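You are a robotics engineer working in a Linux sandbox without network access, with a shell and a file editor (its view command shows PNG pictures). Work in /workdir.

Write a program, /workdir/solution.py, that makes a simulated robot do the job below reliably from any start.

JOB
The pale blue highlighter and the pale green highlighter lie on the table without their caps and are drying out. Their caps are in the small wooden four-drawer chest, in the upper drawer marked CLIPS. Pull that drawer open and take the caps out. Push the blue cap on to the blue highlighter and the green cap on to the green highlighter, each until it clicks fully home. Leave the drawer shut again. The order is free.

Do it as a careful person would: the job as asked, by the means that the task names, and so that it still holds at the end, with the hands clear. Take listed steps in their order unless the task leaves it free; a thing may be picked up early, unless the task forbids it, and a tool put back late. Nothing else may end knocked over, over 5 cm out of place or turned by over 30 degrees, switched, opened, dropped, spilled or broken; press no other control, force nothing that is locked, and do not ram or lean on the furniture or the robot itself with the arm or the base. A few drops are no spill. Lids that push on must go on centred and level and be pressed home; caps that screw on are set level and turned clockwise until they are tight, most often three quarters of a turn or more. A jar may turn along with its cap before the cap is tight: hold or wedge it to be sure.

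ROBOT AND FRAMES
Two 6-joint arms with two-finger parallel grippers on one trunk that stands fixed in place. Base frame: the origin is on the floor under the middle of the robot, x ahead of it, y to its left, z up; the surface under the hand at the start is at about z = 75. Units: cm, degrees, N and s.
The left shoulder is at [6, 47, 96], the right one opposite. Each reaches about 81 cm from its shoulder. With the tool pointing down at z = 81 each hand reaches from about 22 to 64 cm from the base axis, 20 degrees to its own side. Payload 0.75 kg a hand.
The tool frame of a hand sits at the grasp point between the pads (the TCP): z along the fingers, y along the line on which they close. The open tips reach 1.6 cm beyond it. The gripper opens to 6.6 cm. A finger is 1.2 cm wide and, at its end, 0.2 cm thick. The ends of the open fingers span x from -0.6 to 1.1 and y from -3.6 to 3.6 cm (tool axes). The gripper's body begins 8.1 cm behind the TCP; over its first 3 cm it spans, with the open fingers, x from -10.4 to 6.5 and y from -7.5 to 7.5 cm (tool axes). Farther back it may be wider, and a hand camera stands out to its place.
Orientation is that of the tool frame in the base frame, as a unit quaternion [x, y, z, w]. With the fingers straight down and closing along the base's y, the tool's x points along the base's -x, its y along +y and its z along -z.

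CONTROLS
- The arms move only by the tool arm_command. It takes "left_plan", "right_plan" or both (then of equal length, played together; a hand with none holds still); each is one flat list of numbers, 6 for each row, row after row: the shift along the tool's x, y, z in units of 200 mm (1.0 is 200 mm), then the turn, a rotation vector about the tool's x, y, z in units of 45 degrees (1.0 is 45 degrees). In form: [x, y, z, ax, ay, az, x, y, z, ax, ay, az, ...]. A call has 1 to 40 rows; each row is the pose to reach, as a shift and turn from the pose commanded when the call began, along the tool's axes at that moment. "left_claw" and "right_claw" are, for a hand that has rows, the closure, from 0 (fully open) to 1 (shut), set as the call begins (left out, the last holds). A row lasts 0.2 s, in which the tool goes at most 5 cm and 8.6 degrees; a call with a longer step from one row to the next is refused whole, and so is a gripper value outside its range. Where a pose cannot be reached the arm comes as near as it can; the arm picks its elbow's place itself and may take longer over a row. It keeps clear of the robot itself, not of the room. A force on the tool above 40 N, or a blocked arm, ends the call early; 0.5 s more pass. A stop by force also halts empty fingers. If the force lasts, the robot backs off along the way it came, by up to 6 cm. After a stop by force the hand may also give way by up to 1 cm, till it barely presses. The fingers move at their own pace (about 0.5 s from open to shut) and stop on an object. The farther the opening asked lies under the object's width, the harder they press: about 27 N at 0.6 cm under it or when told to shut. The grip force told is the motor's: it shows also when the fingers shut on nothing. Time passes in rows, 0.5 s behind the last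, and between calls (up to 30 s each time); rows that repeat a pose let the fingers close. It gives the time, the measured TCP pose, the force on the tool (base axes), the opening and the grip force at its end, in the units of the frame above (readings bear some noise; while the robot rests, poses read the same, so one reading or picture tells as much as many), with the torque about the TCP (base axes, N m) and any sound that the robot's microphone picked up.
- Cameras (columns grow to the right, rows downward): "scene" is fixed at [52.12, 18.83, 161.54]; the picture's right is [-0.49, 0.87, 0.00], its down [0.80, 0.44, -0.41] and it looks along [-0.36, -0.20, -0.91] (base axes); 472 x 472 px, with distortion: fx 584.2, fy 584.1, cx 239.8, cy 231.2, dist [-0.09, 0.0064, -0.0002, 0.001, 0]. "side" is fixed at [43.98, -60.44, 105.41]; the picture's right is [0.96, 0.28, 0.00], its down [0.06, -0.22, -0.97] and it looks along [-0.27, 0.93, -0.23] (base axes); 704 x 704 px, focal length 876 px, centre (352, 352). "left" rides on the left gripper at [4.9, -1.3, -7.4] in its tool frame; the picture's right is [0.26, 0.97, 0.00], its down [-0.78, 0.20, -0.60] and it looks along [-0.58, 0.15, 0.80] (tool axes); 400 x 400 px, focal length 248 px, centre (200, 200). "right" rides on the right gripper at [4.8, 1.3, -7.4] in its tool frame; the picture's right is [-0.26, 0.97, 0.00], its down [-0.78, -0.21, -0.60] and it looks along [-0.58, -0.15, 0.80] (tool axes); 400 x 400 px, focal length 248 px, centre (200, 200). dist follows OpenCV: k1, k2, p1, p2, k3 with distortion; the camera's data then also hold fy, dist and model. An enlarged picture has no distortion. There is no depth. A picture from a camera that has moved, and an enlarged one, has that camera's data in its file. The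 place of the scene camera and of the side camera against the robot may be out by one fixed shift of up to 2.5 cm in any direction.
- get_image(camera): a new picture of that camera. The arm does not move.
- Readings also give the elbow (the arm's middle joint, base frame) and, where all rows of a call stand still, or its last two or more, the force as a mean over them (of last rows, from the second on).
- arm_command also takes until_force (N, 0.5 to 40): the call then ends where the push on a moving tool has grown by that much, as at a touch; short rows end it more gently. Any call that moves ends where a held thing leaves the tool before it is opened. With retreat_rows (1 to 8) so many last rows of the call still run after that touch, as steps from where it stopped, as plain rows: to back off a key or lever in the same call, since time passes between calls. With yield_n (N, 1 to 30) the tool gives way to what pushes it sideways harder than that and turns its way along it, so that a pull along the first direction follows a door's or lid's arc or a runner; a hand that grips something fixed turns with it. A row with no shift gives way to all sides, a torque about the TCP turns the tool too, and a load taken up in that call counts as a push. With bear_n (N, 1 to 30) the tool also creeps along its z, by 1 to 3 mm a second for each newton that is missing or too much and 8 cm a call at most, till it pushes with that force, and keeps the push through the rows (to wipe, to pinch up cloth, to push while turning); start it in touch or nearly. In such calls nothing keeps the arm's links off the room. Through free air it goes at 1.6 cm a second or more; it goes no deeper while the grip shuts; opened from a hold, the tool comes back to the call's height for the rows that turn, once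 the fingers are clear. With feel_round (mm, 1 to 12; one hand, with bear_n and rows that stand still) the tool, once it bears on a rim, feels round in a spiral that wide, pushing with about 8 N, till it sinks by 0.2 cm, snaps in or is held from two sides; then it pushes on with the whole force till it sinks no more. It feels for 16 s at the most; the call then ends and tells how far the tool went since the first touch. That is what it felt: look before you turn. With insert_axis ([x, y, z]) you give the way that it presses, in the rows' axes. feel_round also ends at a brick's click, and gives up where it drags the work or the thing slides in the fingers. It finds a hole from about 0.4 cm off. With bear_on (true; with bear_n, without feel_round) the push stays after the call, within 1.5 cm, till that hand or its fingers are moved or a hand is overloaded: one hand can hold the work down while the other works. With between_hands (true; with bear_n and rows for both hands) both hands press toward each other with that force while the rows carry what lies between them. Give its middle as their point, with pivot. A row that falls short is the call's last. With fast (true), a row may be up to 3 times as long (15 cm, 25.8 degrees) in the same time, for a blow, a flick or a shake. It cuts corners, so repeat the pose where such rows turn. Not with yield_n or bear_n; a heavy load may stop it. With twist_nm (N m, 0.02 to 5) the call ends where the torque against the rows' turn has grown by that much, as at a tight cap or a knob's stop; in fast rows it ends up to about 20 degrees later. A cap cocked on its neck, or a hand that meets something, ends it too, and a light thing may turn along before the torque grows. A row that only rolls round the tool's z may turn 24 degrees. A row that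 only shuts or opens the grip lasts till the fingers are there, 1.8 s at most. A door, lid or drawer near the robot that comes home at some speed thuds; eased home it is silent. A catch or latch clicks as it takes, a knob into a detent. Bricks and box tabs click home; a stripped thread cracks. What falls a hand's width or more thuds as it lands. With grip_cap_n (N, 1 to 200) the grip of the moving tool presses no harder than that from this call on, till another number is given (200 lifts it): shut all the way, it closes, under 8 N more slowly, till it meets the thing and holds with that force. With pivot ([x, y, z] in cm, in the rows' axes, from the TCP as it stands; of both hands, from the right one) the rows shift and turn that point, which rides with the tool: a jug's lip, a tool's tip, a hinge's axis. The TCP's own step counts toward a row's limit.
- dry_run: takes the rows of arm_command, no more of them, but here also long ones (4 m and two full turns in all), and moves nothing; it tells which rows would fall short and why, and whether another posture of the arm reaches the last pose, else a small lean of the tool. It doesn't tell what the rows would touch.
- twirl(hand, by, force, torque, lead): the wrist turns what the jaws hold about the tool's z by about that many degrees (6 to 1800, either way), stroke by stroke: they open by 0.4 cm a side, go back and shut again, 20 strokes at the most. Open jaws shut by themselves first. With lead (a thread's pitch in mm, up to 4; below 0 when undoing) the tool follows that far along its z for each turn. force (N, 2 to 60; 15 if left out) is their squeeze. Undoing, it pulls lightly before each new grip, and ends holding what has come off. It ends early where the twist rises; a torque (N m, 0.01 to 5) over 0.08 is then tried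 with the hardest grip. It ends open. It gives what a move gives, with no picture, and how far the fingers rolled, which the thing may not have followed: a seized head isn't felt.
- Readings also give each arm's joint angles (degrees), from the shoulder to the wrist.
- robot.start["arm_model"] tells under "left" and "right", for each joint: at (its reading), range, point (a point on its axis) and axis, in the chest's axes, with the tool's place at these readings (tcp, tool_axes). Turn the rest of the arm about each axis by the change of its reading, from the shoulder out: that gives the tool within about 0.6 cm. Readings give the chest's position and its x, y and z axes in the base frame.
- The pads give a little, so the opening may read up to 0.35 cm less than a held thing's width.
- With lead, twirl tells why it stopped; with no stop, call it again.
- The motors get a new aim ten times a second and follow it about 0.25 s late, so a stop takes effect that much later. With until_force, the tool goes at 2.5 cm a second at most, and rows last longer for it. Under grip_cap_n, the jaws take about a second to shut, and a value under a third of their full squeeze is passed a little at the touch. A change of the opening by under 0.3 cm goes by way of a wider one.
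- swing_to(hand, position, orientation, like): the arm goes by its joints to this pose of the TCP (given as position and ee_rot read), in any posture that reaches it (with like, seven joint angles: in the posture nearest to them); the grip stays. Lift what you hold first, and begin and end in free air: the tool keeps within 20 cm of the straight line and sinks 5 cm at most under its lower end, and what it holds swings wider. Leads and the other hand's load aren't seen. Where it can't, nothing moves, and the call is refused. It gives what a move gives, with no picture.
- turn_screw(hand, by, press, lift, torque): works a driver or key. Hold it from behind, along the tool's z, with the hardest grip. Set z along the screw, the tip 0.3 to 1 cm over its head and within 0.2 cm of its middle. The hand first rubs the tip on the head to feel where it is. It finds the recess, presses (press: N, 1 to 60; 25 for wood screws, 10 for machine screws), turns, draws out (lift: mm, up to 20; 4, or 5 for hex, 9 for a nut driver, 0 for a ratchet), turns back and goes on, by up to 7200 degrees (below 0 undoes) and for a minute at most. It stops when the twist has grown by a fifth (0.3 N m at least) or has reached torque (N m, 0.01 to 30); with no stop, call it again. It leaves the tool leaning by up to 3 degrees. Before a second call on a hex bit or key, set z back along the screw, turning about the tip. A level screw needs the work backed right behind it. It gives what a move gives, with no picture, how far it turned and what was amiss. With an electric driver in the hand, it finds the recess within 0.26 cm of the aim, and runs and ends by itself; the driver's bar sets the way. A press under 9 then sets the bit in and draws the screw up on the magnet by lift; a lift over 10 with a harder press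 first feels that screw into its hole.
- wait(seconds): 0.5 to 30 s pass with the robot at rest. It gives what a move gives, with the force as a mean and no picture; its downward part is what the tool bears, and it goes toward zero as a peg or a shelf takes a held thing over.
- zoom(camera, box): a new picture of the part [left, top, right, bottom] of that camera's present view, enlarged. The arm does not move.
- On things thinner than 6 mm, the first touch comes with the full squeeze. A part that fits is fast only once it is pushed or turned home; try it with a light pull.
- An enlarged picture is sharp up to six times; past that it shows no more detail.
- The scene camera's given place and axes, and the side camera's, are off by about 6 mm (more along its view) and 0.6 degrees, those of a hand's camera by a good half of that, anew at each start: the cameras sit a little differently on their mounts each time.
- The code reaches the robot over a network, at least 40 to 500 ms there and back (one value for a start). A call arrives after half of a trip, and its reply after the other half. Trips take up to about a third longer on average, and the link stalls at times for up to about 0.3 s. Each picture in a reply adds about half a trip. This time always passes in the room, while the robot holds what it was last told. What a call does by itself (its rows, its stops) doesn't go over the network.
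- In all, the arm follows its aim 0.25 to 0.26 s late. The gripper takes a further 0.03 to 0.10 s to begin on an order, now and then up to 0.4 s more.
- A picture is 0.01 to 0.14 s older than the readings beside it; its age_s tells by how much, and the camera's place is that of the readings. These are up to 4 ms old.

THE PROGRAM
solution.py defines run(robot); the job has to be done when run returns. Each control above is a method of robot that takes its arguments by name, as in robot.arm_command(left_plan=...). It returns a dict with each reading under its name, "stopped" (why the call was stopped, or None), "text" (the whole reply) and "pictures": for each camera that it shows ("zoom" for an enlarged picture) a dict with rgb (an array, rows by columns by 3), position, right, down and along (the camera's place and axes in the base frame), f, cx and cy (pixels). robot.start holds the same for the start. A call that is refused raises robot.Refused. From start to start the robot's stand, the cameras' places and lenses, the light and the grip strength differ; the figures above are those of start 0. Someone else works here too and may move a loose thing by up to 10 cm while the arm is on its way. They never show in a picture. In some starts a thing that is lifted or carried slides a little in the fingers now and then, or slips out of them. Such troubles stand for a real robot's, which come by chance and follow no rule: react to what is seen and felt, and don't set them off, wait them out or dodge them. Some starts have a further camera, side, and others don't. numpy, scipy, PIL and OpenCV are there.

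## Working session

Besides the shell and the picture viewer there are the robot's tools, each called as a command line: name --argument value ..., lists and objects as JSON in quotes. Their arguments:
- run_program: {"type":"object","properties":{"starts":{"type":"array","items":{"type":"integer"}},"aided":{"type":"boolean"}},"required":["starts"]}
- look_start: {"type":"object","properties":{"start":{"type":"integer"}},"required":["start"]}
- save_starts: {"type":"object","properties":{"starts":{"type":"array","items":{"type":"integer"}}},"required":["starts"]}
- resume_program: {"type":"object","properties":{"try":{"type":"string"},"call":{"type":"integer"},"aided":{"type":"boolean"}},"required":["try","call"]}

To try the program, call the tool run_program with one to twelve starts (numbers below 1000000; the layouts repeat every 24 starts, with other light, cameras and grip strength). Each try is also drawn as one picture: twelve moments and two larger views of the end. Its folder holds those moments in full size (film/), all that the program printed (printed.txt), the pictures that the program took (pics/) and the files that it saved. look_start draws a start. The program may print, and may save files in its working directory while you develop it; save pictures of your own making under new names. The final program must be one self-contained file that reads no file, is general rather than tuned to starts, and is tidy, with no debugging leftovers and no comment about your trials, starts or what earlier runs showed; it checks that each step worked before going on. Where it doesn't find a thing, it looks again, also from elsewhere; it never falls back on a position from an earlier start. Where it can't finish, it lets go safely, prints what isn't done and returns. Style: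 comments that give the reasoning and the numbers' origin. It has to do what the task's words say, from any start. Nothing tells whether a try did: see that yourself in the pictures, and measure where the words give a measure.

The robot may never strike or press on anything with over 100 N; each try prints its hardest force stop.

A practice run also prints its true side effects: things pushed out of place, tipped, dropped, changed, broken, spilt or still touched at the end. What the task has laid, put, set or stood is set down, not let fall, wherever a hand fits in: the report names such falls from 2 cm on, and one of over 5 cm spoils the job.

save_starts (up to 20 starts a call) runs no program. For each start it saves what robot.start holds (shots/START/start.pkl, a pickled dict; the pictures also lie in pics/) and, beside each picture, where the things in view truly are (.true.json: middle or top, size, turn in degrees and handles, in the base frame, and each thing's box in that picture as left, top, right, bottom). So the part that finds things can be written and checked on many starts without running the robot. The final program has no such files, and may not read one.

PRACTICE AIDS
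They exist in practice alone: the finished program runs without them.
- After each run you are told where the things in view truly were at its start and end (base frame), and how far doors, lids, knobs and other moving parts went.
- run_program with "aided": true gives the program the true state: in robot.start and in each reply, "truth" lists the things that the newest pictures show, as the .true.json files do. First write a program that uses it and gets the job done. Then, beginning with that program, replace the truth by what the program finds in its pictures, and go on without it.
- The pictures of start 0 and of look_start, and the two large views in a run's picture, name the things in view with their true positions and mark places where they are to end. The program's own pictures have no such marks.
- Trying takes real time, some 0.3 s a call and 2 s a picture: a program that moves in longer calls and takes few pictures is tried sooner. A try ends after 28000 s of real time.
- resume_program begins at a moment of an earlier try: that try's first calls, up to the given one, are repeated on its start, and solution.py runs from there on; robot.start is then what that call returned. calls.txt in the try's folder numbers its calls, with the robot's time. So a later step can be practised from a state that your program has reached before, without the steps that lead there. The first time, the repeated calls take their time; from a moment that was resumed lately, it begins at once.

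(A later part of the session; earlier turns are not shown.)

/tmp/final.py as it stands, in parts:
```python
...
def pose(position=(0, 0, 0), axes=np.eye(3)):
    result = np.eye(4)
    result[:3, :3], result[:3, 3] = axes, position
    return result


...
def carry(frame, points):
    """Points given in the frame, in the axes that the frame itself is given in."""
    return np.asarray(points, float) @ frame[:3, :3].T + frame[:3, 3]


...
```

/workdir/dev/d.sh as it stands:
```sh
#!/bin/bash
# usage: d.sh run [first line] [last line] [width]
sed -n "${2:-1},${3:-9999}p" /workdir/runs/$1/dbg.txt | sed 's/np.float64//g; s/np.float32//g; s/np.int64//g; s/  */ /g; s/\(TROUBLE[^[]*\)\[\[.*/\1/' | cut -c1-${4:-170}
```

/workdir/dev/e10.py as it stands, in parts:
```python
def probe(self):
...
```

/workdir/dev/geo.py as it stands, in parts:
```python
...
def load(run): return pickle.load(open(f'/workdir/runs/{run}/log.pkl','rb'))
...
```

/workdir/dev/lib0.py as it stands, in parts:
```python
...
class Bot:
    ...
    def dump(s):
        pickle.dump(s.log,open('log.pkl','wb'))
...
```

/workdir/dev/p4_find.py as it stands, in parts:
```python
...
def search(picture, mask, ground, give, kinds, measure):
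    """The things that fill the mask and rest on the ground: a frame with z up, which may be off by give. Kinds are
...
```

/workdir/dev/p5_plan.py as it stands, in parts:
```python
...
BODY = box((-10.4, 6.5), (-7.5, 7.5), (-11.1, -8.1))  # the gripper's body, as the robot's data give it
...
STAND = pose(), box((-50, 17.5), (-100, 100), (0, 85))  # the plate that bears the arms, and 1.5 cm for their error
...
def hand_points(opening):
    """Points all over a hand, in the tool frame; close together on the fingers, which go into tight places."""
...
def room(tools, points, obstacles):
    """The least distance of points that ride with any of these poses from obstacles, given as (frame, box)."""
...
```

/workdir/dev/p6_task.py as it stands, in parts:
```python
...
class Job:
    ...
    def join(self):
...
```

```bash
cd /workdir; dev/d.sh 039_start221 1 400 150 | grep -v "miss\|track\|^ *travel" | head -120
```

```text
[0 t=0] travel right 3.0 [(10.2)]
[7 t=8] travel left 3.0 [(19.3)]
[14 t=15] travel left 3.0 [(19.3)]
[17 t=17] travel left 3.0 [(14.6)]
[21 t=21] chest [41.76 22.55 76.47 3.44 -5.25 -1.66] 0.0 0.98
[23 t=21] CLIPS [0.76 0.51]
[23 t=21] travel left 3.0 [(6.1)]
[26 t=26] chest [41.07 21.45 76.44 2.87 -4.93 -3.08] 0.04 0.97
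[29 t=30] chest [40.7 21.24 76.18 2.83 -4.45 -3.65] 0.06 0.97
[32 t=32] chest [40.4 21.14 76.01 2.86 -4.11 -3.99] 0.05 0.97
[35 t=35] chest [40.18 21.07 75.88 2.94 -3.94 -4.14] 0.05 0.97
[39 t=43] slid [-10.99 0.47 0.05 -0.24 -0.08 -0.79] 1.41
[43 t=48] chest [41.07 20.21 77.45 1.34 -5.7 -4.83] 10.91 1.0
[43 t=48] travel right 3.0 [(11.4)]
[46 t=53] table right 4 False [33.69 -5.68 75.57] [-0.01 1. 0. ] 1.0 45 0.05
[46 t=53] table right 4 False [43.53 -5.35 75.94] [-0.03 1. -0. ] 1.0 47 -0.21
[46 t=53] grip right [-0.01 0.87 0.5 ] [-0.01 0.5 -0.87] 3.4
[46 t=53] travel right 3.0 [(8.5)]
[49 t=59] realign [((33.9), array([-1.16, 1.16, -0.06]), 0)] 10
[54 t=68] TROUBLE it is no longer where it was seen 
[56 t=70] travel right 3.0 [(9.6)]
[59 t=73] table right 4 False [39.16 -0.59 75.55] [-0.03 1. -0.01] 1.0 49 0.06
[59 t=73] table right 4 False [43.51 -5.31 75.9 ] [-0.03 1. -0. ] 1.0 50 -0.2
[59 t=73] grip right [-0.03 0.94 0.34] [-0.01 0.34 -0.94] 3.4
[59 t=73] travel right 3.0 [(4.1)]
[62 t=79] realign [((36.4), array([-0.41, 0.98, 0.01]), 0)] 10
[73 t=94] shut 1.38
[76 t=96] held right [ 0.11 0.01 -0.1 -0.58 -0.27 -0.89] [0.95 0.94 0.59 0.53 0.55] [298]
[76 t=96] travel left 3.0 [(3.9)]
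[79 t=114] chest [41.09 23.86 76.03 4.45 -4.3 -3.12] 10.92 1.0
[80 t=114] cap [ 7.5 -4.2 10. ] [-0.08 -0.07 0.99] 1.0 -0.18
[80 t=114] cap [ 7.49 -0.22 9.99] [-0.09 -0.07 0.99] 1.0 0.09
[81 t=114] examine [ 0.12 -0.07 -0.46] [-0.08 -0.08 0.99] 90 [0.97 0.97 0.59 0.63 0.43 0.48 0.4 0.45 0.96]
[81 t=114] grip left [ 0.15 0.96 -0.25] [ 0.28 -0.28 -0.92] 3.4
[81 t=114] travel left 2.0 [(2.3)]
[97 t=136] shut 1.35
[100 t=139] held left [ 0.16 0.04 -0.29 -1.48 0.11 0.63] [0.82 0.79] [148]
[100 t=139] meet [ -5.91 -29.81 14.86] [-0.14 0.81 0.57]
[100 t=139] travel right 2.5 [(2.8)]
[101 t=144] travel left 3.0 [(2.7), (3.4)]
[105 t=155] held left [-0.32 0.02 0.34 0.11 -2.32 -3.26] [0.67 0.89] [136]
[106 t=155] held right [-0.04 -0. 0.16 1.41 2.3 1.51] [0.85 0.81] [309]
[106 t=155] TROUBLE (practice drop) greet
[107 t=162] SOUND heard thud
[109 t=165] TROUBLE it slipped out of the left hand 
[111 t=167] travel left 3.0 [(5.3)]
[113 t=176] travel right 3.0 [(6.9)]
[116 t=180] table right 4 False [43. -5.57 75.78] [-0.04 1. -0.01] 1.0 50 -0.14
[116 t=180] table right 1 True [32.43 1.91 76.7 ] [0.01 0. 1. ] 1.0 20 0.05
[116 t=180] travel right 3.0 [(3.5)]
[119 t=186] held right [ 0.04 0.01 -0.09 -0.02 -1.78 -0.15] [0.86 0.85] [296]
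[124 t=194] put 2.4 [-0.05 -0.13 -0.23 -0.18 0.15 -0.08]
[127 t=199] travel right 3.0 [(3.4)]
[130 t=202] table right 4 False [38.48 -1.04 76.05] [-0. 1. -0.01] 1.0 45 0.09
[130 t=202] table right 1 True [32.63 4.26 76.81] [-0. 0. 1.] 0.73 11 0.07
[131 t=202] examine [-0.35 -0.14 -2.71] [-0.03 -0.01 1. ] 37 [0.55 0.33 0.36 0.37 0.38 0.31 0.35 0.39 0.34]
[131 t=202] travel right 3.0 [(3.3)]
[134 t=208] table right 4 False [37.82 -1.45 75.8 ] [-0.02 1. -0. ] 1.0 47 0.04
[134 t=208] table right 1 True [32.23 2.87 76.95] [-0. 0. 1.] 0.8 15 0.01
[135 t=208] examine [-0.23 0.7 -1.63] [-0.06 -0.05 1. ] 77 [0.45 0.6 0.36 0.47 0.46 0.27 0.58 0.43 0.47]
[135 t=208] travel right 3.0 [(9.8)]
[138 t=214] table right 4 False [38.18 -1.51 75.68] [0. 1. 0.] 1.0 46 0.06
[138 t=214] table right 4 False [43.7 -5.27 76.03] [-0.03 1. -0.01] 1.0 46 -0.19
[138 t=214] travel right 3.0 [(10.1)]
[141 t=221] table right 4 False [43.63 -5.54 75.67] [-0.01 1. 0. ] 1.0 46 -0.17
[141 t=221] table right 4 False [38.17 -1.74 75.37] [0.02 1. 0. ] 1.0 45 0.08
[141 t=221] travel left 3.0 [(6.5)]
[144 t=229] chest [40.92 23.78 75.56 4.12 -3.96 -3.57] 11.02 0.93
[145 t=229] cap [ 7.61 -4.27 10.01] [-0.08 -0.07 0.99] 1.0 -0.21
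[145 t=229] travel left 3.0 [(5.8)]
[148 t=233] chest [41.24 22.39 76.13 3.13 -4.25 -4.26] 11.1 0.84
[149 t=233] cap [ 7.7 -4.33 10.01] [-0.08 -0.06 1. ] 1.0 -0.23
[149 t=233] travel right 3.0 [(12.3)]
[152 t=241] travel left 3.0 [(5.3)]
[155 t=250] chest [41.11 20.21 77.51 1.24 -5.71 -4.86] 10.92 1.0
[158 t=253] chest [40.85 20.21 77.23 1.4 -5.46 -5.14] 10.92 1.0
[161 t=256] chest [40.44 20.09 76.92 1.57 -4.97 -5.59] 10.92 1.0
[164 t=258] chest [40.24 20.08 76.76 1.69 -4.81 -5.72] 10.92 1.0
[167 t=268] slid [11.02 -0.61 -0.11 0.41 0.58 1.09] 1.41
[172 t=273] chest [40.82 21.08 76.37 2.79 -4.72 -3.2 ] 0.03 1.0
[172 t=273] travel right 3.0 [(14.7)]
[173 t=275] travel left 3.0 [(4.9)]
[176 t=281] table left 4 False [40.49 1.04 75.54] [0.07 1. 0.01] 1.0 36 0.07
[176 t=281] table left 4 False [46.1 -3.38 75.48] [0.05 1. 0.01] 1.0 34 -0.13
[176 t=281] table left 1 True [34.42 6.73 76.76] [-0. -0. 1.] 0.85 13 0.1
[176 t=281] table left 1 True [50.5 17.76 75.5 ] [0.09 1. 0. ] 0.89 19 -0.12
[176 t=281] travel left 3.0 [(6.2)]
[177 t=287] travel right 3.0 [(14.7)]
[180 t=290] table right 1 True [ 49.44 -64.13 75.58] [0.97 0.22 0.02] 0.79 19 -0.14
[180 t=290] travel left 3.0 [(6.2)]
[183 t=295] table left 4 False [39.34 2.11 75.51] [0.09 1. 0. ] 0.91 32 0.06
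[183 t=295] table left 4 False [44.54 -2.34 75.53] [ 0.08 1. -0. ] 0.88 32 -0.11
[183 t=295] table left 1 True [33.85 7.85 76.81] [0.01 0. 1. ] 0.87 15 0.12
[184 t=295] examine [ 0.29 -0.01 0.13] [0.02 0. 1. ] -157 [0.42 0.38 0.42 0.42 0.4 0.33 0.4 0.45 0.46]
[184 t=295] travel left 3.0 [(7.5)]
[187 t=300] table left 1 True [32.75 8.96 75.49] [ 0.39 -0.92 -0. ] 0.76 17 0.11
[187 t=300] TROUBLE the blue cap was not found 
[189 t=304] travel right 3.0 [(6.6)]
[192 t=308] table right 4 False [38.29 -1.03 76.07] [-0.01 1. -0.01] 1.0 49 0.08
[192 t=308] table right 1 True [32.38 4.26 76.78] [0.01 0. 1. ] 0.75 12 0.03
[192 t=308] table right 1 True [33.4 2.55 76.79] [ 0. -0. 1.] 0.82 11 0.02
[193 t=308] examine [-0.11 0.16 -1.4 ] [0.03 0.04 1. ] 125 [0.38 0.5 0.49 0.19 0.32 0.29 0.43 0.32 0.35]
[193 t=308] travel right 3.0 [(6.6)]
[196 t=313] table right 4 False [38.04 -1.58 75.58] [ 0. 1. -0.] 1.0 47 0.06
[196 t=313] table right 4 False [43.55 -5.33 75.96] [-0.03 1. -0. ] 1.0 47 -0.19
[196 t=313] travel right 3.0 [(11.0)]
[197 t=321] travel left 3.0 [(7.7)]
[200 t=325] table left 4 False [40.55 0.91 75.59] [ 0.08 1. -0. ] 1.0 40 0.07
[200 t=325] table left 1 True [35.08 5.62 75.56] [ 0.52 -0.86 0. ] 1.0 19 0.09
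[200 t=325] table left 1 True [21.37 16.8 76.71] [0.01 0. 1. ] 0.86 14 -0.02
[201 t=325] examine [-0.18 0.26 0.61] [ 0.5 -0.86 -0. ] 33 [0.51 0.54 0.94 0.62 0.52 0.72 0.65 0.52]
[201 t=325] rearrange 40 True
[201 t=325] station right [ -4.9 -26.94 1.18] [-0.01 1. -0. ]
[201 t=325] travel left 3.0 [(6.2)]
[202 t=341] grip right [ 0.38 -0.9 0.22] [ 0.55 0.02 -0.84] 2.4
[202 t=341] travel right 0.9 [(-0.3), (-1.1), (-2.0), (-1.5), (-3.6)]
[203 t=343] TROUBLE there is no free way for the right arm 
[205 t=345] travel right 3.0 [(3.3)]
[208 t=349] table right 4 False [38.31 -1.03 76.07] [-0.01 1. -0.01] 1.0 49 0.08
[208 t=349] table right 1 True [32.4 4.3 76.78] [0. 0. 1.] 0.75 12 0.02
```

```bash
cd /workdir; dev/d.sh 039_start221 1 900 150 | grep -v "miss\|track\|^ *travel" | tail -n +121 | grep -v "table .* 4 False" | head -90; tail -20 runs/039_start221/printed.txt | cut -c1-200
```

```text
[208 t=349] table right 1 True [33.4 2.55 76.77] [ 0. -0. 1.] 0.82 11 0.02
[209 t=349] examine [ 0.18 -0. -0.04] [ 0.03 -0.02 1. ] -156 [0.41 0.32 0.28 0.27 0.32 0.42 0.47 0.46 0.47]
[209 t=349] travel right 2.8 [(3.1)]
[212 t=355] travel right 3.0 [(9.6)]
[215 t=363] table right 1 True [32.04 2.72 75.43] [ 0.51 -0.86 0. ] 0.72 25 0.01
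[216 t=363] examine [-0. 0.54 -1.11] [ 0.56 -0.83 0.04] 37 [0.47 0.49 0.82 0.46 0.45 0.74 0.66 0.5 ]
[216 t=363] rearrange 40 True
[216 t=363] station right [ -8.38 -26.92 1.51] [-0.07 1. 0.04]
[216 t=363] grip right [ 0.56 -0.83 -0. ] [ 0.14 0.1 -0.98] 3.4
[216 t=363] travel right 0.9 [(1.2), (-0.2), (-1.5), (-1.5), (-1.5)]
[220 t=390] realign [((12.4), array([ 0.37, 2. , -0.6 ]), 0)] 5
[231 t=401] shut 1.08
[232 t=403] travel right -0.1 [(-1.5), (-1.0), (-0.8), (-1.0), (-1.5), (-2.3)]
[233 t=405] TROUBLE there is no free way for the right arm 
[234 t=406] travel right -0.2 [(-1.5), (-1.1), (-0.2), (-0.9)]
[235 t=408] TROUBLE there is no free way for the right arm 
[236 t=409] travel right -0.3 [(-1.4), (-0.9), (-0.2), (-0.9)]
[237 t=411] TROUBLE there is no free way for the right arm 
[238 t=412] travel right -0.5 [(-1.4), (-1.2), (-0.2), (-0.9)]
[239 t=414] TROUBLE there is no free way for the right arm 
[240 t=415] travel right -0.2 [(-1.4), (-1.4), (-1.0), (-0.8)]
[241 t=417] TROUBLE there is no free way for the right arm 
[242 t=417] travel right -1.7 [(-1.5), (-1.5), (-1.5), (-1.5)]
[246 t=430] held right [-0.02 -0.02 -0.05 0.29 -0.23 0.28] [0.87 0.87] [167]
[255 t=444] put 4.8 [ 0.58 3.72 -0.08 9.18 -0.43 72.4 ]
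[258 t=451] travel right -0.3 [(-0.5), (-0.8), (-1.5)]
[259 t=454] TROUBLE there is no free way for the right arm 
[260 t=455] travel right -0.1 [(-1.5), (-1.5), (-1.5)]
[261 t=457] TROUBLE there is no free way for the right arm 
[261 t=457] travel right -1.7 [(-1.5)]
[265 t=469] grip right [-0.03 0.87 0.5 ] [-0.02 0.5 -0.87] 3.4
[265 t=469] travel right 3.0 [(8.9)]
[268 t=477] realign [((33.9), array([-0.94, 0.73, -0.52]), 0)] 7
[279 t=491] shut 1.38
[282 t=494] held right [ 0.07 -0.01 -0.11 1.44 8.51 0.36] [0.84 0.76 0.55 0.51 0.54] [293]
[282 t=494] travel left 3.0 [(5.5)]
[285 t=512] chest [42.2 27.35 73.96 2.69 -5.09 -0.09] 0.05 0.29
[286 t=516] TROUBLE the chest is not where it was 
[288 t=518] travel left 3.0 [(9.3)]
[291 t=521] travel left 3.0 [(13.4)]
[295 t=525] chest [ 40.61 27.74 75.76 4.91 -3.5 -17.89] 0.03 0.99
[297 t=525] CLIPS [0.75 0.51]
[297 t=525] travel left 3.0 [(6.1)]
[300 t=530] chest [ 40.08 25.89 76.14 3.87 -3.7 -19.92] 0.08 0.98
[303 t=534] chest [ 39.76 25.6 75.91 3.64 -3.32 -20.51] 0.09 0.96
[306 t=536] chest [ 39.42 25.45 75.75 3.64 -2.82 -20.89] 0.08 0.98
[309 t=539] chest [ 39.2 25.29 75.63 3.39 -2.51 -21.12] 0.08 0.98
[312 t=546] slid [-10.25 3.64 0.15 -0.13 -0.12 -0.89] 1.41
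[316 t=550] chest [ 40.43 24.88 77.08 2.55 -4.52 -21.26] 11.07 0.83
[316 t=550] travel left 3.0 [(3.6)]
[319 t=558] chest [ 40.15 28.58 75.56 5.23 -2.3 -19.87] 10.96 1.0
[320 t=558] cap [ 7.52 -4.18 10. ] [-0.06 -0.08 0.99] 1.0 -0.19
[321 t=558] examine [ 0.05 -0.15 -0.39] [-0.06 -0.08 0.99] 90 [0.99 0.99 0.59 0.59 0.5 0.52 0.46 0.51 0.99]
[321 t=558] grip left [ 0.42 0.88 -0.23] [ 0.15 -0.32 -0.93] 3.4
[321 t=558] travel left 2.3 [(2.6)]
[334 t=576] shut 1.35
[337 t=580] held left [-0.3 0.01 -0.2 0.48 -2.56 -0.48] [0.45 0.79] [145]
[337 t=580] meet [ -3.6 -23.37 16.86] [0. 0.82 0.57]
[337 t=580] travel right 0.8 [(1.1)]
[338 t=584] travel left 1.6 [(1.9), (1.9)]
[342 t=594] held left [ 0. -0.01 0.01 -0.33 0.45 -1.49] [0.81 0.81] [151]
[343 t=594] held right [-0. 0.02 -0.01 0.07 2.61 0.87] [0.81 0.72] [306]
[344 t=594] greet [ 0.16 -0.02 -2.38 10.59 -0.67 -7.48] [0.75] [298]
[348 t=605] joint [ 1.98 0.26 3.51 0.13 -3.5 1.1 ] [0.81 0.95 0.7 0.78] [301 97 138 130] s [ 0.19 -0.16 0.7 -3.46 -0.14 -0.68] TRUE [ 1.89 -0.19 3.7 ]
[352 t=609] joint [-0.17 -0.18 3.09 0.01 -2.58 0.68] [0.82 0.81 0.81 0.75] [298 67 200 157] s [ 0.06 -0. 0.16 -2.96 -0.07 0.06] TRUE [-0.29 -0.7 3.23]
[356 t=617] joint [ 0.54 -0.12 2.46 -0.83 1.59 -0.86] [0.8 0.96 0.82 0.78] [289 122 256 151] s [-0.3 -0.2 0. 1.1 1.17 -0.17] TRUE [ 0.39 -0.57 2.56] -
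[360 t=620] joint [-0.03 0.1 2.32 0.55 -0.65 -0.52] [0.84 0.95 0.74 0.78] [300 133 175 153] s [ 0.27 0.11 0.01 -0.77 0.24 0.73] TRUE [-0.04 -0.34 2.46
[366 t=626] joint [ 0.04 -0. 1.49 0.14 -0.04 -0.13] [0.77 0.95 0.82 0.67] [261 150 188 148] s [-0.07 -0.07 0.05 -0.14 0.01 0.3 ] TRUE [ 0.08 -0.48 1.6
[370 t=629] joint [ 0.08 -0.07 0.58 -0.39 1.39 -0.71] [0.77 0.91 0.7 0.8 ] [239 136 181 137] s [-0.02 -0.07 0.05 1.56 1.28 0.87] TRUE [ 0.14 -0.41 0.7
[374 t=636] joint [ 0.08 -0.01 -0.01 -0.17 -0.42 0.56] [0.8 0.96 0.68 0.84] [202 149 157 151] s [ 0.1 0.05 0.08 -0.47 -0.2 -0.18] TRUE [ 0.08 -0.35 0.
[376 t=640] SOUND heard snap
[376 t=640] force 6
[380 t=642] joint [ 0.1 0.02 -0.1 0.3 -0.85 1.68] [0.8 0.97 0.65 0.79] [157 130 135 154] s [ 0.02 -0.05 0.04 -0.12 -0.15 0.01] TRUE [ 0.02 -0.35 0.18]
[384 t=649] travel left 3.0 [(2.3), (3.3)]
[387 t=658] travel right 2.3 [(2.6)]
[390 t=662] held right [-0.11 -0.02 0. 1.13 -2.29 0.01] [0.84 0.82] [395]
[394 t=669] put 1.7999999999999998 [ 0.14 0.22 1.69 0.97 -0.74 0.34]
[397 t=673] travel right 3.0 [(10.2)]
[400 t=676] table right 1 False [43.74 -5.62 76.08] [-0. 1. -0.02] 1.0 56 -0.2
[400 t=676] table right 1 True [29.49 4.26 76.74] [-0. -0. 1.] 0.86 14 0.06
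[400 t=676] laid [ 1.25 -0.98 0.69] 1.722175047411291
[400 t=676] travel left 3.0 [(5.1)]
[403 t=684] chest [ 40.7 25.14 77.23 2.69 -4.75 -20.84] 11.08 0.86
[406 t=689] chest [ 40.13 24.79 76.85 2.58 -4.4 -21.51] 11.04 1.0
[409 t=692] chest [ 39.62 24.55 76.53 2.52 -3.91 -22.1 ] 11.04 1.0
[412 t=695] chest [ 39.32 24.46 76.29 2.5 -3.5 -22.37] 11.04 1.0
[416 t=706] slid [10.45 -4.11 -0.19 -0.16 0.66 1.02] 1.44
[421 t=711] chest [ 39.88 25.29 75.98 3.6 -3.5 -18.5 ] -0.01 0.98
Setback: it is no longer where it was seen.
Setback: it slipped out of the left hand.
Setback: the blue cap was not found.
Setback: there is no free way for the right arm.
Setback: there is no free way for the right arm.
Setback: there is no free way for the right arm.
Setback: there is no free way for the right arm.
Setback: there is no free way for the right arm.
Setback: there is no free way for the right arm.
Setback: there is no free way for the right arm.
Setback: there is no free way for the right arm.
Setback: the chest is not where it was.
Not done: the blue highlighter is not capped.
```

```bash
cd /workdir; cat > /tmp/probe.py <<'E'
import numpy as np, pickle
from scipy.spatial.transform import Rotation as R
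def rot(v): return R.from_rotvec(np.radians(v)).as_matrix()
X,Y,Z=np.eye(3)
def P(p,a):
    m=np.eye(4); m[:3,:3]=a; m[:3,3]=p; return m
def run(robot):
    out=[]
    s=robot.start
    for side,y0 in (("right",-8.5),("right",-25),("left",10)):
        for yaw in ((90,0,45) if side=="right" else (-90,0,90)):
          for roll in (0,10,20,30):
            for lean in (0,20):
              for z in (76,):
                if yaw!=90 and roll not in (0,20): continue
                cur=P(s[side+"_position"],R.from_quat(s[side+"_ee_rot"]).as_matrix())
                # tool x along heading yaw; tips tilted toward -x by roll
                axes=rot(Y*roll)@rot(Z*yaw)@rot(-Y*lean)@rot(X*180)
                xs=np.arange(30,14,-0.5)
                rows=[P((30,y0,90),axes)]+[P((x,y0,z),axes) for x in xs]
                plan=[]
                for r in rows:
                    d=np.linalg.inv(cur)@r
                    plan+=list(d[:3,3]/20)+list(np.degrees(R.from_matrix(d[:3,:3]).as_rotvec())/45)
                try:
                    rep=robot.dry_run(**{side+"_plan":[float(v) for v in plan]})
                    t=rep["text"]
                except robot.Refused as e:
                    t="REFUSED "+str(e)
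                out.append((side,y0,yaw,roll,lean,z,axes,t))
    pickle.dump(out,open("probe.pkl","wb"))
    print(out[0][-1])
E
cp /tmp/probe.py solution.py
```

```text
(no output)
```

run_program --starts '[222]' --aided true

```text
start 222: the program ran to its end; ended at 13 s after 48 calls; force stops 0; side effects: none; picture: runs/040_start222/film.png
truly, at the start (base frame, cm): clips drawer middle [39.7, 10.7, 85.0], slid to 0.03 (shut 0.0, open 11.0); highlighter middle [28.0, -9.3, 75.6], turned -90.0 degrees; highlighter middle [38.0, -9.3, 75.6], turned -90.0 degrees; dial middle [41.0, 22.2, 94.8], turned to 0.0 degrees (shut 0.0, open 355.0); timer middle [41.0, 22.2, 91.7], turned -90.0 degrees; trinket dish middle [41.0, 11.8, 91.2], turned -90.0 degrees; tapes drawer middle [39.7, 22.9, 85.0], slid to 0.04 (shut 0.0, open 11.0); desk chest middle [41.0, 16.7, 82.5], turned -90.0 degrees; erasers drawer middle [39.8, 22.8, 77.8], slid to 0.0 (shut 0.0, open 11.0); badges drawer middle [39.8, 10.6, 77.8], slid to 0.0 (shut 0.0, open 11.0); tape dispenser middle [61.0, 16.5, 78.6], turned -4.0 degrees; rubber stamp middle [50.0, 49.0, 78.9], turned -90.0 degrees; zebra bookmark middle [53.3, -12.1, 76.5], turned -90.0 degrees; bird bookmark middle [55.2, -6.5, 76.5], turned -90.0 degrees; ink pad middle [70.0, 26.6, 75.8], turned -90.0 degrees; wrapped craft mat middle [53.1, -23.9, 75.1], turned -91.0 degrees
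truly, at the end (base frame, cm): clips drawer middle [39.7, 10.7, 85.0], slid to 0.03 (shut 0.0, open 11.0); highlighter middle [28.0, -9.3, 75.6], turned -90.0 degrees; highlighter middle [38.0, -9.3, 75.6], turned -90.0 degrees; dial middle [41.0, 22.2, 94.8], turned to 0.0 degrees (shut 0.0, open 355.0); timer middle [41.0, 22.2, 91.7], turned -90.0 degrees; trinket dish middle [41.0, 11.8, 91.2], turned -90.0 degrees; tapes drawer middle [39.7, 22.9, 85.0], slid to 0.04 (shut 0.0, open 11.0); desk chest middle [41.0, 16.7, 82.5], turned -90.0 degrees; erasers drawer middle [39.8, 22.8, 77.8], slid to 0.0 (shut 0.0, open 11.0); badges drawer middle [39.8, 10.6, 77.8], slid to 0.0 (shut 0.0, open 11.0); tape dispenser middle [61.0, 16.5, 78.6], turned -4.0 degrees; rubber stamp middle [50.0, 49.0, 78.9], turned -90.0 degrees; zebra bookmark middle [53.3, -12.1, 76.5], turned -90.0 degrees; bird bookmark middle [55.2, -6.5, 76.5], turned -90.0 degrees; ink pad middle [70.0, 26.6, 75.8], turned -90.0 degrees; wrapped craft mat middle [53.1, -23.9, 75.1], turned -91.0 degrees
truly, parts that move: clips drawer slides from 0 (shut) to 110 (open) mm: 0.3 at the start, 0.3 to 0.3 on the way, 0.3 at the end; dial turns from 0 (shut) to 355 (open) degrees: 0 at the start, 0 to 0 on the way, 0 at the end; tapes drawer slides from 0 (shut) to 110 (open) mm: 0.4 at the start, 0.4 to 0.4 on the way, 0.4 at the end; erasers drawer slides from 0 (shut) to 110 (open) mm: 0 at the start, 0 to 0 on the way, 0 at the end; badges drawer slides from 0 (shut) to 110 (open) mm: 0 at the start, 0 to 0 on the way, 0 at the end
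right hand would fall short: row 16, 17, 18, 19, 20, 21, 22, 23, 24, 25, 26, 27, 28, 29, 30, 31, 32, 33 (row 16: the arm would meet the robot's body; short by 0.5 cm and 0.0 degrees; no clear posture reaches the last pose from here)
```

```bash
cd /workdir; cp dev/final_036.py solution.py; python3 - <<'E'
import pickle,re,glob
f=sorted(glob.glob('/workdir/runs/04*_start222/probe.pkl'))[-1]
out=pickle.load(open(f,'rb'))
for o in out[:2]: print(o[-1][:700])
E
```

```text
right hand would fall short: row 16, 17, 18, 19, 20, 21, 22, 23, 24, 25, 26, 27, 28, 29, 30, 31, 32, 33 (row 16: the arm would meet the robot's body; short by 0.5 cm and 0.0 degrees; no clear posture reaches the last pose from here)
right hand would fall short: row 13, 14, 15, 16, 17, 18, 19, 20, 21, 22, 23, 24, 25, 26, 27, 28, 29, 30, 31, 32, 33 (row 13: the arm would meet the robot's body; short by 0.6 cm and 0.0 degrees; no clear posture reaches the last pose from here)
```

```bash
cd /workdir/dev; cat > t91.py <<'E'
import pickle,re,glob,numpy as np
src=''.join(open(f'/workdir/dev/{n}.py').read() for n in ('p0_geom','p1_fit','p2_shapes','p3_arm','p4_find','p5_plan'))
exec(src)
out=pickle.load(open('/workdir/runs/040_start222/probe.pkl','rb'))
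for side,y0,yaw,roll,lean,z,axes,t in out:
    m=re.search(r"\(row (\d+): ([^;]*); short by ([\d.]+) cm",t)
    if not m: print(side,y0,yaw,roll,lean,'free',t[:60]); continue
    r=int(m.group(1)); x=30-0.5*(r-2)+float(m.group(3))*0.9
    tool=pose((x,y0,z),axes)
    b=carry(tool,BODY)
    k=b[:,0].argmin()
    print(side,y0,yaw,roll,lean,'x=%.1f'%x,m.group(2)[14:],'room %.1f'%room([tool],hand_points(6.6),[STAND]),'room3.4 %.1f'%room([tool],hand_points(3.4),[STAND]),'body minx',b[k].round(1))
E
python3 t91.py; grep -n "def fingers" -A18 p2_shapes.py
```

```text
right -8.5 90 0 0 x=23.4 meet the robot's body room -0.9 room3.4 -0.9 body minx [ 15.9 -18.9  87.1]
right -8.5 90 0 20 x=25.0 meet the robot's body room 0.0 room3.4 0.0 body minx [ 17.5 -22.1  82.9]
right -8.5 90 10 0 x=22.5 meet the robot's body room 0.0 room3.4 0.3 body minx [ 16.6 -18.9  85.3]
right -8.5 90 10 20 x=22.6 meet the robot's body room -1.6 room3.4 -1.6 body minx [ 15.9 -21.   81.3]
right -8.5 90 20 0 x=21.6 meet the robot's body room -0.1 room3.4 1.2 body minx [ 17.4 -18.9  86.2]
right -8.5 90 20 20 x=21.9 meet the robot's body room -1.3 room3.4 -1.3 body minx [ 16.2 -21.   82.4]
right -8.5 90 30 0 x=21.3 meet the robot's body room -0.0 room3.4 1.4 body minx [ 18.8 -18.9  86.8]
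right -8.5 90 30 20 x=21.3 meet the robot's body room -0.7 room3.4 -0.7 body minx [ 16.8 -21.   83.3]
right -8.5 0 0 0 x=20.1 meet the robot's body room -0.9 room3.4 -0.9 body minx [ 9.7 -1.  87.1]
right -8.5 0 0 20 x=31.3 meet the robot's body room 0.2 room3.4 0.2 body minx [17.7 -1.  82.9]
right -8.5 0 20 0 x=35.2  end (1 is at the shoulder) room 10.9 room3.4 10.9 body minx [28.2 -1.  87.2]
right -8.5 0 20 20 x=20.1 meet the robot's body room -0.9 room3.4 -0.9 body minx [ 9.7 -1.  87.1]
right -8.5 45 0 0 x=32.3  end (1 is at the shoulder) room 2.1 room3.4 2.1 body minx [ 19.6 -10.6  87.1]
right -8.5 45 0 20 x=32.4  end (1 is at the shoulder) room -0.0 room3.4 -0.0 body minx [ 17.5 -12.8  82.9]
right -8.5 45 20 0 x=31.3  end (1 is at the shoulder) room 5.5 room3.4 5.5 body minx [ 22.2 -10.6  87.9]
right -8.5 45 20 20 x=31.1  end (1 is at the shoulder) room 1.7 room3.4 1.7 body minx [ 19.2 -12.1  84.7]
right -25 90 0 0 x=23.4 meet the robot's body room -0.9 room3.4 -0.9 body minx [ 15.9 -35.4  87.1]
right -25 90 0 20 x=25.0 meet the robot's body room 0.0 room3.4 0.0 body minx [ 17.5 -38.6  82.9]
right -25 90 10 0 x=22.5 meet the robot's body room 0.0 room3.4 0.3 body minx [ 16.6 -35.4  85.3]
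right -25 90 10 20 x=22.6 meet the robot's body room -1.6 room3.4 -1.6 body minx [ 15.9 -37.5  81.3]
right -25 90 20 0 x=21.6 meet the robot's body room -0.1 room3.4 1.2 body minx [ 17.4 -35.4  86.2]
right -25 90 20 20 x=21.9 meet the robot's body room -1.3 room3.4 -1.3 body minx [ 16.2 -37.5  82.4]
right -25 90 30 0 x=21.1 meet the robot's body room -0.2 room3.4 1.2 body minx [ 18.7 -35.4  86.8]
right -25 90 30 20 x=21.2 meet the robot's body room -0.7 room3.4 -0.7 body minx [ 16.8 -37.5  83.3]
right -25 0 0 0 x=20.1 meet the robot's body room -0.9 room3.4 -0.9 body minx [  9.7 -17.5  87.1]
right -25 0 0 20 x=31.5 meet the robot's body room 0.5 room3.4 0.5 body minx [ 18.  -17.5  82.9]
right -25 0 20 0 x=35.5  end (1 is at the shoulder) room 11.2 room3.4 11.2 body minx [ 28.4 -17.5  87.2]
right -25 0 20 20 x=20.1 meet the robot's body room -0.9 room3.4 -0.9 body minx [  9.7 -17.5  87.1]
right -25 45 0 0 x=29.0  end (1 is at the shoulder) room -0.9 room3.4 -0.9 body minx [ 16.4 -27.1  87.1]
right -25 45 0 20 x=29.0 meet the robot's body room -3.1 room3.4 -3.1 body minx [ 14.1 -29.3  82.9]
right -25 45 20 0 x=21.5 meet the robot's body room 0.1 room3.4 1.1 body minx [ 12.4 -27.1  87.9]
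right -25 45 20 20 x=22.9 meet the robot's body room -1.8 room3.4 -1.8 body minx [ 11.  -28.6  84.7]
left 10 -90 0 0 x=23.4 meet the robot's body room -0.9 room3.4 -0.9 body minx [15.9 20.4 84.1]
left 10 -90 0 20 x=24.9 meet the robot's body room -0.1 room3.4 -0.1 body minx [17.4 22.5 80.1]
left 10 -90 20 0 x=21.5 meet the robot's body room -0.2 room3.4 1.2 body minx [17.3 20.4 86.2]
left 10 -90 20 20 x=21.9 meet the robot's body room -1.3 room3.4 -1.3 body minx [16.2 22.5 82.4]
left 10 0 0 0 x=35.5  end (1 is at the shoulder) room 7.6 room3.4 7.6 body minx [25.1 17.5 87.1]
left 10 0 0 20 x=31.4 meet the robot's body room 0.4 room3.4 0.4 body minx [17.9 17.5 82.9]
left 10 0 20 0 x=35.1  end (1 is at the shoulder) room 10.8 room3.4 10.8 body minx [28.1 17.5 87.2]
left 10 0 20 20 x=35.5  end (1 is at the shoulder) room 7.6 room3.4 7.6 body minx [25.1 17.5 87.1]
left 10 90 0 0 x=23.4 meet the robot's body room -0.9 room3.4 -0.9 body minx [15.9 -0.4 87.1]
left 10 90 0 20 x=24.9 meet the robot's body room -0.1 room3.4 -0.1 body minx [17.4 -3.6 82.9]
left 10 90 10 0 x=22.5 meet the robot's body room 0.0 room3.4 0.3 body minx [16.6 -0.4 85.3]
left 10 90 10 20 x=22.6 meet the robot's body room -1.6 room3.4 -1.6 body minx [15.9 -2.5 81.3]
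left 10 90 20 0 x=21.5 meet the robot's body room -0.2 room3.4 1.2 body minx [17.3 -0.4 86.2]
left 10 90 20 20 x=21.9 meet the robot's body room -1.3 room3.4 -1.3 body minx [16.2 -2.5 82.4]
left 10 90 30 0 x=21.1 meet the robot's body room -0.2 room3.4 1.2 body minx [18.7 -0.4 86.8]
left 10 90 30 20 x=21.1 meet the robot's body room -0.8 room3.4 -0.8 body minx [16.7 -2.5 83.3]
54:def fingers(opening):
55-    """In the tool frame: the fingers' ends, which have straight edges, and hulls round their roots."""
56-    def solid(side, *levels):  # each level: the way back from the tip, the way back that sets its width, thickness
57-        return np.array([(x, side * (opening / 2 + y), TIP[2] - back) for back, spread, thick in levels
58-                         for x in (-0.07 - 0.35 * spread, 0.91 + 0.2 * spread) for y in (0.1 * back, thick)])
59-    return ([solid(side, (0, 0, 0.15), (4, 4, 1.98)) for side in (-1, 1)],
60-            [solid(side, (3.7, 3.7, 1.85), (5, 5.5, 2.4), (6.2, 6.6, 2.6), (9, 6, 2.7)) for side in (-1, 1)])
61-
```

```bash
cd /workdir; cat > /tmp/probe.py <<'E'
import numpy as np, pickle
from scipy.spatial.transform import Rotation as R
def rot(v): return R.from_rotvec(np.radians(v)).as_matrix()
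X,Y,Z=np.eye(3)
def P(p,a):
    m=np.eye(4); m[:3,:3]=a; m[:3,3]=p; return m
def run(robot):
    out=[]
    s=robot.start
    side,y0="right",-8.5
    for opening in (6.6,3.4,0):
        robot.arm_command(right_plan=[0.0]*30,right_claw=1-opening/6.6)
        for yaw,roll,lean,z in ((90,0,0,76),(90,10,0,76),(90,10,0,78),(90,10,0,80),(90,10,0,82),(90,10,0,84),(90,20,0,76),(90,30,0,76),(90,40,0,76),(90,20,20,76),(90,30,20,76),(0,0,0,76),(0,30,0,76),(90,0,0,80),(90,0,0,84),(90,0,0,86)):
                cur=P(s[side+"_position"],R.from_quat(s[side+"_ee_rot"]).as_matrix())
                axes=rot(Y*roll)@rot(Z*yaw)@rot(-Y*lean)@rot(X*180)
                xs=np.arange(30,14,-0.5)
                rows=[P((30,y0,90),axes)]+[P((x,y0,z),axes) for x in xs]
                plan=[]
                for r in rows:
                    d=np.linalg.inv(cur)@r
                    plan+=list(d[:3,3]/20)+list(np.degrees(R.from_matrix(d[:3,:3]).as_rotvec())/45)
                try:
                    rep=robot.dry_run(**{side+"_plan":[float(v) for v in plan]})
                    t=rep["text"]
                except robot.Refused as e:
                    t="REFUSED "+str(e)
                out.append((opening,y0,yaw,roll,lean,z,axes,t))
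    pickle.dump(out,open("probe.pkl","wb"))
E
cp /tmp/probe.py solution.py; dev/d.sh 039_start222 1 60 150 | grep -v "chest\|^ *travel" | head -40
```

```text
[0 t=0] travel right 3.0 [(16.0)]
[7 t=9] travel left 3.0 [(19.3)]
[14 t=19] travel left 3.0 [(19.3)]
[17 t=22] travel left 3.0 [(15.3)]
[23 t=26] CLIPS [0.75 0.49]
[23 t=26] travel left 3.0 [(6.1)]
[39 t=53] slid [-10.9 0.02 -0.05 0.62 -0.35 0.4 ] 1.42
[43 t=58] travel right 3.0 [(12.8)]
[46 t=64] table right 4 False [28.68 -9.27 75.93] [-0. 1. -0.] 1.0 45 0.04
[46 t=64] table right 4 False [38.53 -9.27 76.08] [-0.01 1. -0. ] 0.98 46 -0.2
[46 t=64] grip right [-0. 0.87 0.5 ] [-0. 0.5 -0.87] 3.4
[46 t=64] travel right 3.0 [(4.3)]
[49 t=71] realign [((31.7), array([-0.54, 0.03, 0.1 ]), 0)] 7
[50 t=71] track [28.16 -9.23 75.8 ] 1.0 138 0.06
[53 t=79] track [ 28.74 -10.08 74.68] 0.11 126 -0.07
[54 t=81] TROUBLE it is no longer where it was seen 
[56 t=83] travel right 3.0 [(6.7)]
[59 t=87] table right 4 False [38.52 -9.23 76.23] [-0.01 1. -0.01] 1.0 49 -0.2
[59 t=87] travel right 3.0 [(4.4)]
[62 t=92] table right 4 False [21.35 -8.18 75.81] [ 0.01 1. -0.01] 1.0 42 0.03
[62 t=92] rearrange 25 True
[62 t=92] station right [ -8.51 -24.01 0.95] [ 0.01 1. -0.01]
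[62 t=92] grip right [ 0.01 1. -0. ] [-0.17 0. -0.98] 3.4
[62 t=92] travel right 0.2 [(0.5)]
[65 t=102] realign [((24.1), array([-0.42, -0.07, -0.31]), 0)] 7
[66 t=102] track [21.01 -8.1 75.59] 0.86 182 -0.01
[69 t=110] track [20.86 -8.17 75.56] 0.95 183 0.01
[69 t=110] miss [-0.05 -0.09 -4.83] 5 [-0.05 -0.09 0.17]
[71 t=114] TROUBLE something is in the fingers' way 
[72 t=115] travel right 3.0 [(3.5)]
[75 t=119] table right 4 False [38.54 -9.25 76.23] [-0. 1. -0.01] 1.0 48 -0.2
[75 t=119] travel right 3.0 [(4.5)]
[78 t=126] table right 4 False [21.42 -8.19 75.86] [ 0.01 1. -0.01] 1.0 42 0.03
[78 t=126] rearrange 36 True
[78 t=126] station right [ -8.51 -24.01 0.94] [ 0.01 1. -0.01]
[78 t=126] grip right [ 0.01 1. -0. ] [-0.17 0. -0.98] 3.4
[78 t=126] travel right 0.2 [(0.5)]
[81 t=139] realign [((23.9), array([-0.56, -0.1 , -0.47]), 0)] 8
[82 t=139] track [20.97 -8.09 75.54] 0.89 182 -0.0
[85 t=147] track [20.84 -8.16 75.53] 0.98 184 0.01
```

run_program --starts '[222]' --aided true

```text
start 222: the program ran to its end; ended at 18 s after 51 calls; force stops 0; side effects: none; picture: runs/041_start222/film.png
truly, at the start (base frame, cm): clips drawer middle [39.7, 10.7, 85.0], slid to 0.03 (shut 0.0, open 11.0); highlighter middle [28.0, -9.3, 75.6], turned -90.0 degrees; highlighter middle [38.0, -9.3, 75.6], turned -90.0 degrees; dial middle [41.0, 22.2, 94.8], turned to 0.0 degrees (shut 0.0, open 355.0); timer middle [41.0, 22.2, 91.7], turned -90.0 degrees; trinket dish middle [41.0, 11.8, 91.2], turned -90.0 degrees; tapes drawer middle [39.7, 22.9, 85.0], slid to 0.04 (shut 0.0, open 11.0); desk chest middle [41.0, 16.7, 82.5], turned -90.0 degrees; erasers drawer middle [39.8, 22.8, 77.8], slid to 0.0 (shut 0.0, open 11.0); badges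 drawer middle [39.8, 10.6, 77.8], slid to 0.0 (shut 0.0, open 11.0); tape dispenser middle [61.0, 16.5, 78.6], turned -4.0 degrees; rubber stamp middle [50.0, 49.0, 78.9], turned -90.0 degrees; zebra bookmark middle [53.3, -12.1, 76.5], turned -90.0 degrees; bird bookmark middle [55.2, -6.5, 76.5], turned -90.0 degrees; ink pad middle [70.0, 26.6, 75.8], turned -90.0 degrees; wrapped craft mat middle [53.1, -23.9, 75.1], turned -91.0 degrees
truly, at the end (base frame, cm): clips drawer middle [39.7, 10.7, 85.0], slid to 0.03 (shut 0.0, open 11.0); highlighter middle [28.0, -9.3, 75.6], turned -90.0 degrees; highlighter middle [38.0, -9.3, 75.6], turned -90.0 degrees; dial middle [41.0, 22.2, 94.8], turned to 0.0 degrees (shut 0.0, open 355.0); timer middle [41.0, 22.2, 91.7], turned -90.0 degrees; trinket dish middle [41.0, 11.8, 91.2], turned -90.0 degrees; tapes drawer middle [39.7, 22.9, 85.0], slid to 0.04 (shut 0.0, open 11.0); desk chest middle [41.0, 16.7, 82.5], turned -90.0 degrees; erasers drawer middle [39.8, 22.8, 77.8], slid to 0.0 (shut 0.0, open 11.0); badges drawer middle [39.8, 10.6, 77.8], slid to 0.0 (shut 0.0, open 11.0); tape dispenser middle [61.0, 16.5, 78.6], turned -4.0 degrees; rubber stamp middle [50.0, 49.0, 78.9], turned -90.0 degrees; zebra bookmark middle [53.3, -12.1, 76.5], turned -90.0 degrees; bird bookmark middle [55.2, -6.5, 76.5], turned -90.0 degrees; ink pad middle [70.0, 26.6, 75.8], turned -90.0 degrees; wrapped craft mat middle [53.1, -23.9, 75.1], turned -91.0 degrees
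truly, parts that move: clips drawer slides from 0 (shut) to 110 (open) mm: 0.3 at the start, 0.3 to 0.3 on the way, 0.3 at the end; dial turns from 0 (shut) to 355 (open) degrees: 0 at the start, 0 to 0 on the way, 0 at the end; tapes drawer slides from 0 (shut) to 110 (open) mm: 0.4 at the start, 0.4 to 0.4 on the way, 0.4 at the end; erasers drawer slides from 0 (shut) to 110 (open) mm: 0 at the start, 0 to 0 on the way, 0 at the end; badges drawer slides from 0 (shut) to 110 (open) mm: 0 at the start, 0 to 0 on the way, 0 at the end
```

```bash
cd /workdir; cp dev/final_036.py solution.py; cd dev; cat > t91.py <<'E'
import pickle,re,glob,numpy as np
src=''.join(open(f'/workdir/dev/{n}.py').read() for n in ('p0_geom','p1_fit','p2_shapes','p3_arm','p4_find','p5_plan'))
exec(src)
out=pickle.load(open('/workdir/runs/041_start222/probe.pkl','rb'))
for opening,y0,yaw,roll,lean,z,axes,t in out:
    m=re.search(r"\(row (\d+): ([^;]*); short by ([\d.]+) cm",t)
    if not m: print(opening,yaw,roll,lean,z,'free',t[:60]); continue
    r=int(m.group(1)); x=30-0.5*(r-2)+float(m.group(3))*0.9
    tool=pose((x,y0,z),axes)
    print(opening,yaw,roll,lean,z,'x=%.1f'%x,m.group(2)[-12:],'room6.6 %.1f'%room([tool],hand_points(6.6),[STAND]),'room %.1f'%room([tool],hand_points(opening),[STAND]))
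E
python3 t91.py
```

```text
6.6 90 0 0 76 x=23.4 robot's body room6.6 -0.9 room -0.9
6.6 90 10 0 76 x=22.5 robot's body room6.6 0.0 room 0.0
6.6 90 10 0 78 x=22.5 robot's body room6.6 0.0 room 0.0
6.6 90 10 0 80 x=22.0 robot's body room6.6 -0.5 room -0.5
6.6 90 10 0 82 x=21.5 robot's body room6.6 -0.4 room -0.4
6.6 90 10 0 84 x=15.5 robot's body room6.6 -2.0 room -2.0
6.6 90 20 0 76 x=21.6 robot's body room6.6 -0.1 room -0.1
6.6 90 30 0 76 x=21.3 robot's body room6.6 -0.0 room -0.0
6.6 90 40 0 76 x=21.2 robot's body room6.6 0.0 room 0.0
6.6 90 20 20 76 x=21.9 robot's body room6.6 -1.3 room -1.3
6.6 90 30 20 76 x=21.3 robot's body room6.6 -0.7 room -0.7
6.6 0 0 0 76 x=20.1 robot's body room6.6 -0.9 room -0.9
6.6 0 30 0 76 x=35.0 he shoulder) room6.6 12.9 room 12.9
6.6 90 0 0 80 x=22.9 robot's body room6.6 -0.5 room -0.5
6.6 90 0 0 84 x=21.0 robot's body room6.6 -0.7 room -0.7
6.6 90 0 0 86 free every row is in reach
3.4 90 0 0 76 x=21.9 robot's body room6.6 -1.6 room -0.9
3.4 90 10 0 76 x=20.9 robot's body room6.6 -1.6 room 0.0
3.4 90 10 0 78 x=20.9 robot's body room6.6 -1.6 room 0.0
3.4 90 10 0 80 x=20.5 robot's body room6.6 -1.7 room -0.4
3.4 90 10 0 82 x=20.0 robot's body room6.6 -1.6 room -0.5
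3.4 90 10 0 84 x=19.6 robot's body room6.6 -1.5 room -0.4
3.4 90 20 0 76 x=20.1 robot's body room6.6 -1.6 room -0.1
3.4 90 30 0 76 x=19.8 robot's body room6.6 -1.5 room -0.1
3.4 90 40 0 76 x=19.9 robot's body room6.6 -1.3 room -0.1
3.4 90 20 20 76 x=20.5 robot's body room6.6 -2.6 room -2.6
3.4 90 30 20 76 x=19.9 robot's body room6.6 -1.7 room -1.7
3.4 0 0 0 76 x=20.1 robot's body room6.6 -0.9 room -0.9
3.4 0 30 0 76 x=35.0 he shoulder) room6.6 12.9 room 12.9
3.4 90 0 0 80 x=21.2 robot's body room6.6 -1.8 room -0.6
3.4 90 0 0 84 x=19.5 robot's body room6.6 -1.7 room -0.6
3.4 90 0 0 86 free every row is in reach
0 90 0 0 76 x=20.1 robot's body room6.6 -3.3 room -0.9
0 90 10 0 76 x=19.1 robot's body room6.6 -3.4 room -0.4
0 90 10 0 78 x=19.3 robot's body room6.6 -3.1 room -0.2
0 90 10 0 80 x=18.9 robot's body room6.6 -2.9 room -0.3
0 90 10 0 82 x=18.4 robot's body room6.6 -2.9 room -0.5
0 90 10 0 84 x=17.9 robot's body room6.6 -2.0 room -0.5
0 90 20 0 76 x=18.4 robot's body room6.6 -3.2 room -0.1
0 90 30 0 76 x=18.1 robot's body room6.6 -3.2 room -0.3
0 90 40 0 76 x=18.0 robot's body room6.6 -3.1 room -0.6
0 90 20 20 76 x=18.8 robot's body room6.6 -3.2 room -2.6
0 90 30 20 76 x=18.3 robot's body room6.6 -3.0 room -1.7
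0 0 0 0 76 x=20.1 robot's body room6.6 -0.9 room -0.9
0 0 30 0 76 x=35.0 he shoulder) room6.6 12.9 room 12.9
0 90 0 0 80 x=19.4 robot's body room6.6 -3.1 room -0.6
0 90 0 0 84 x=17.7 robot's body room6.6 -2.6 room -0.7
0 90 0 0 86 free every row is in reach
```

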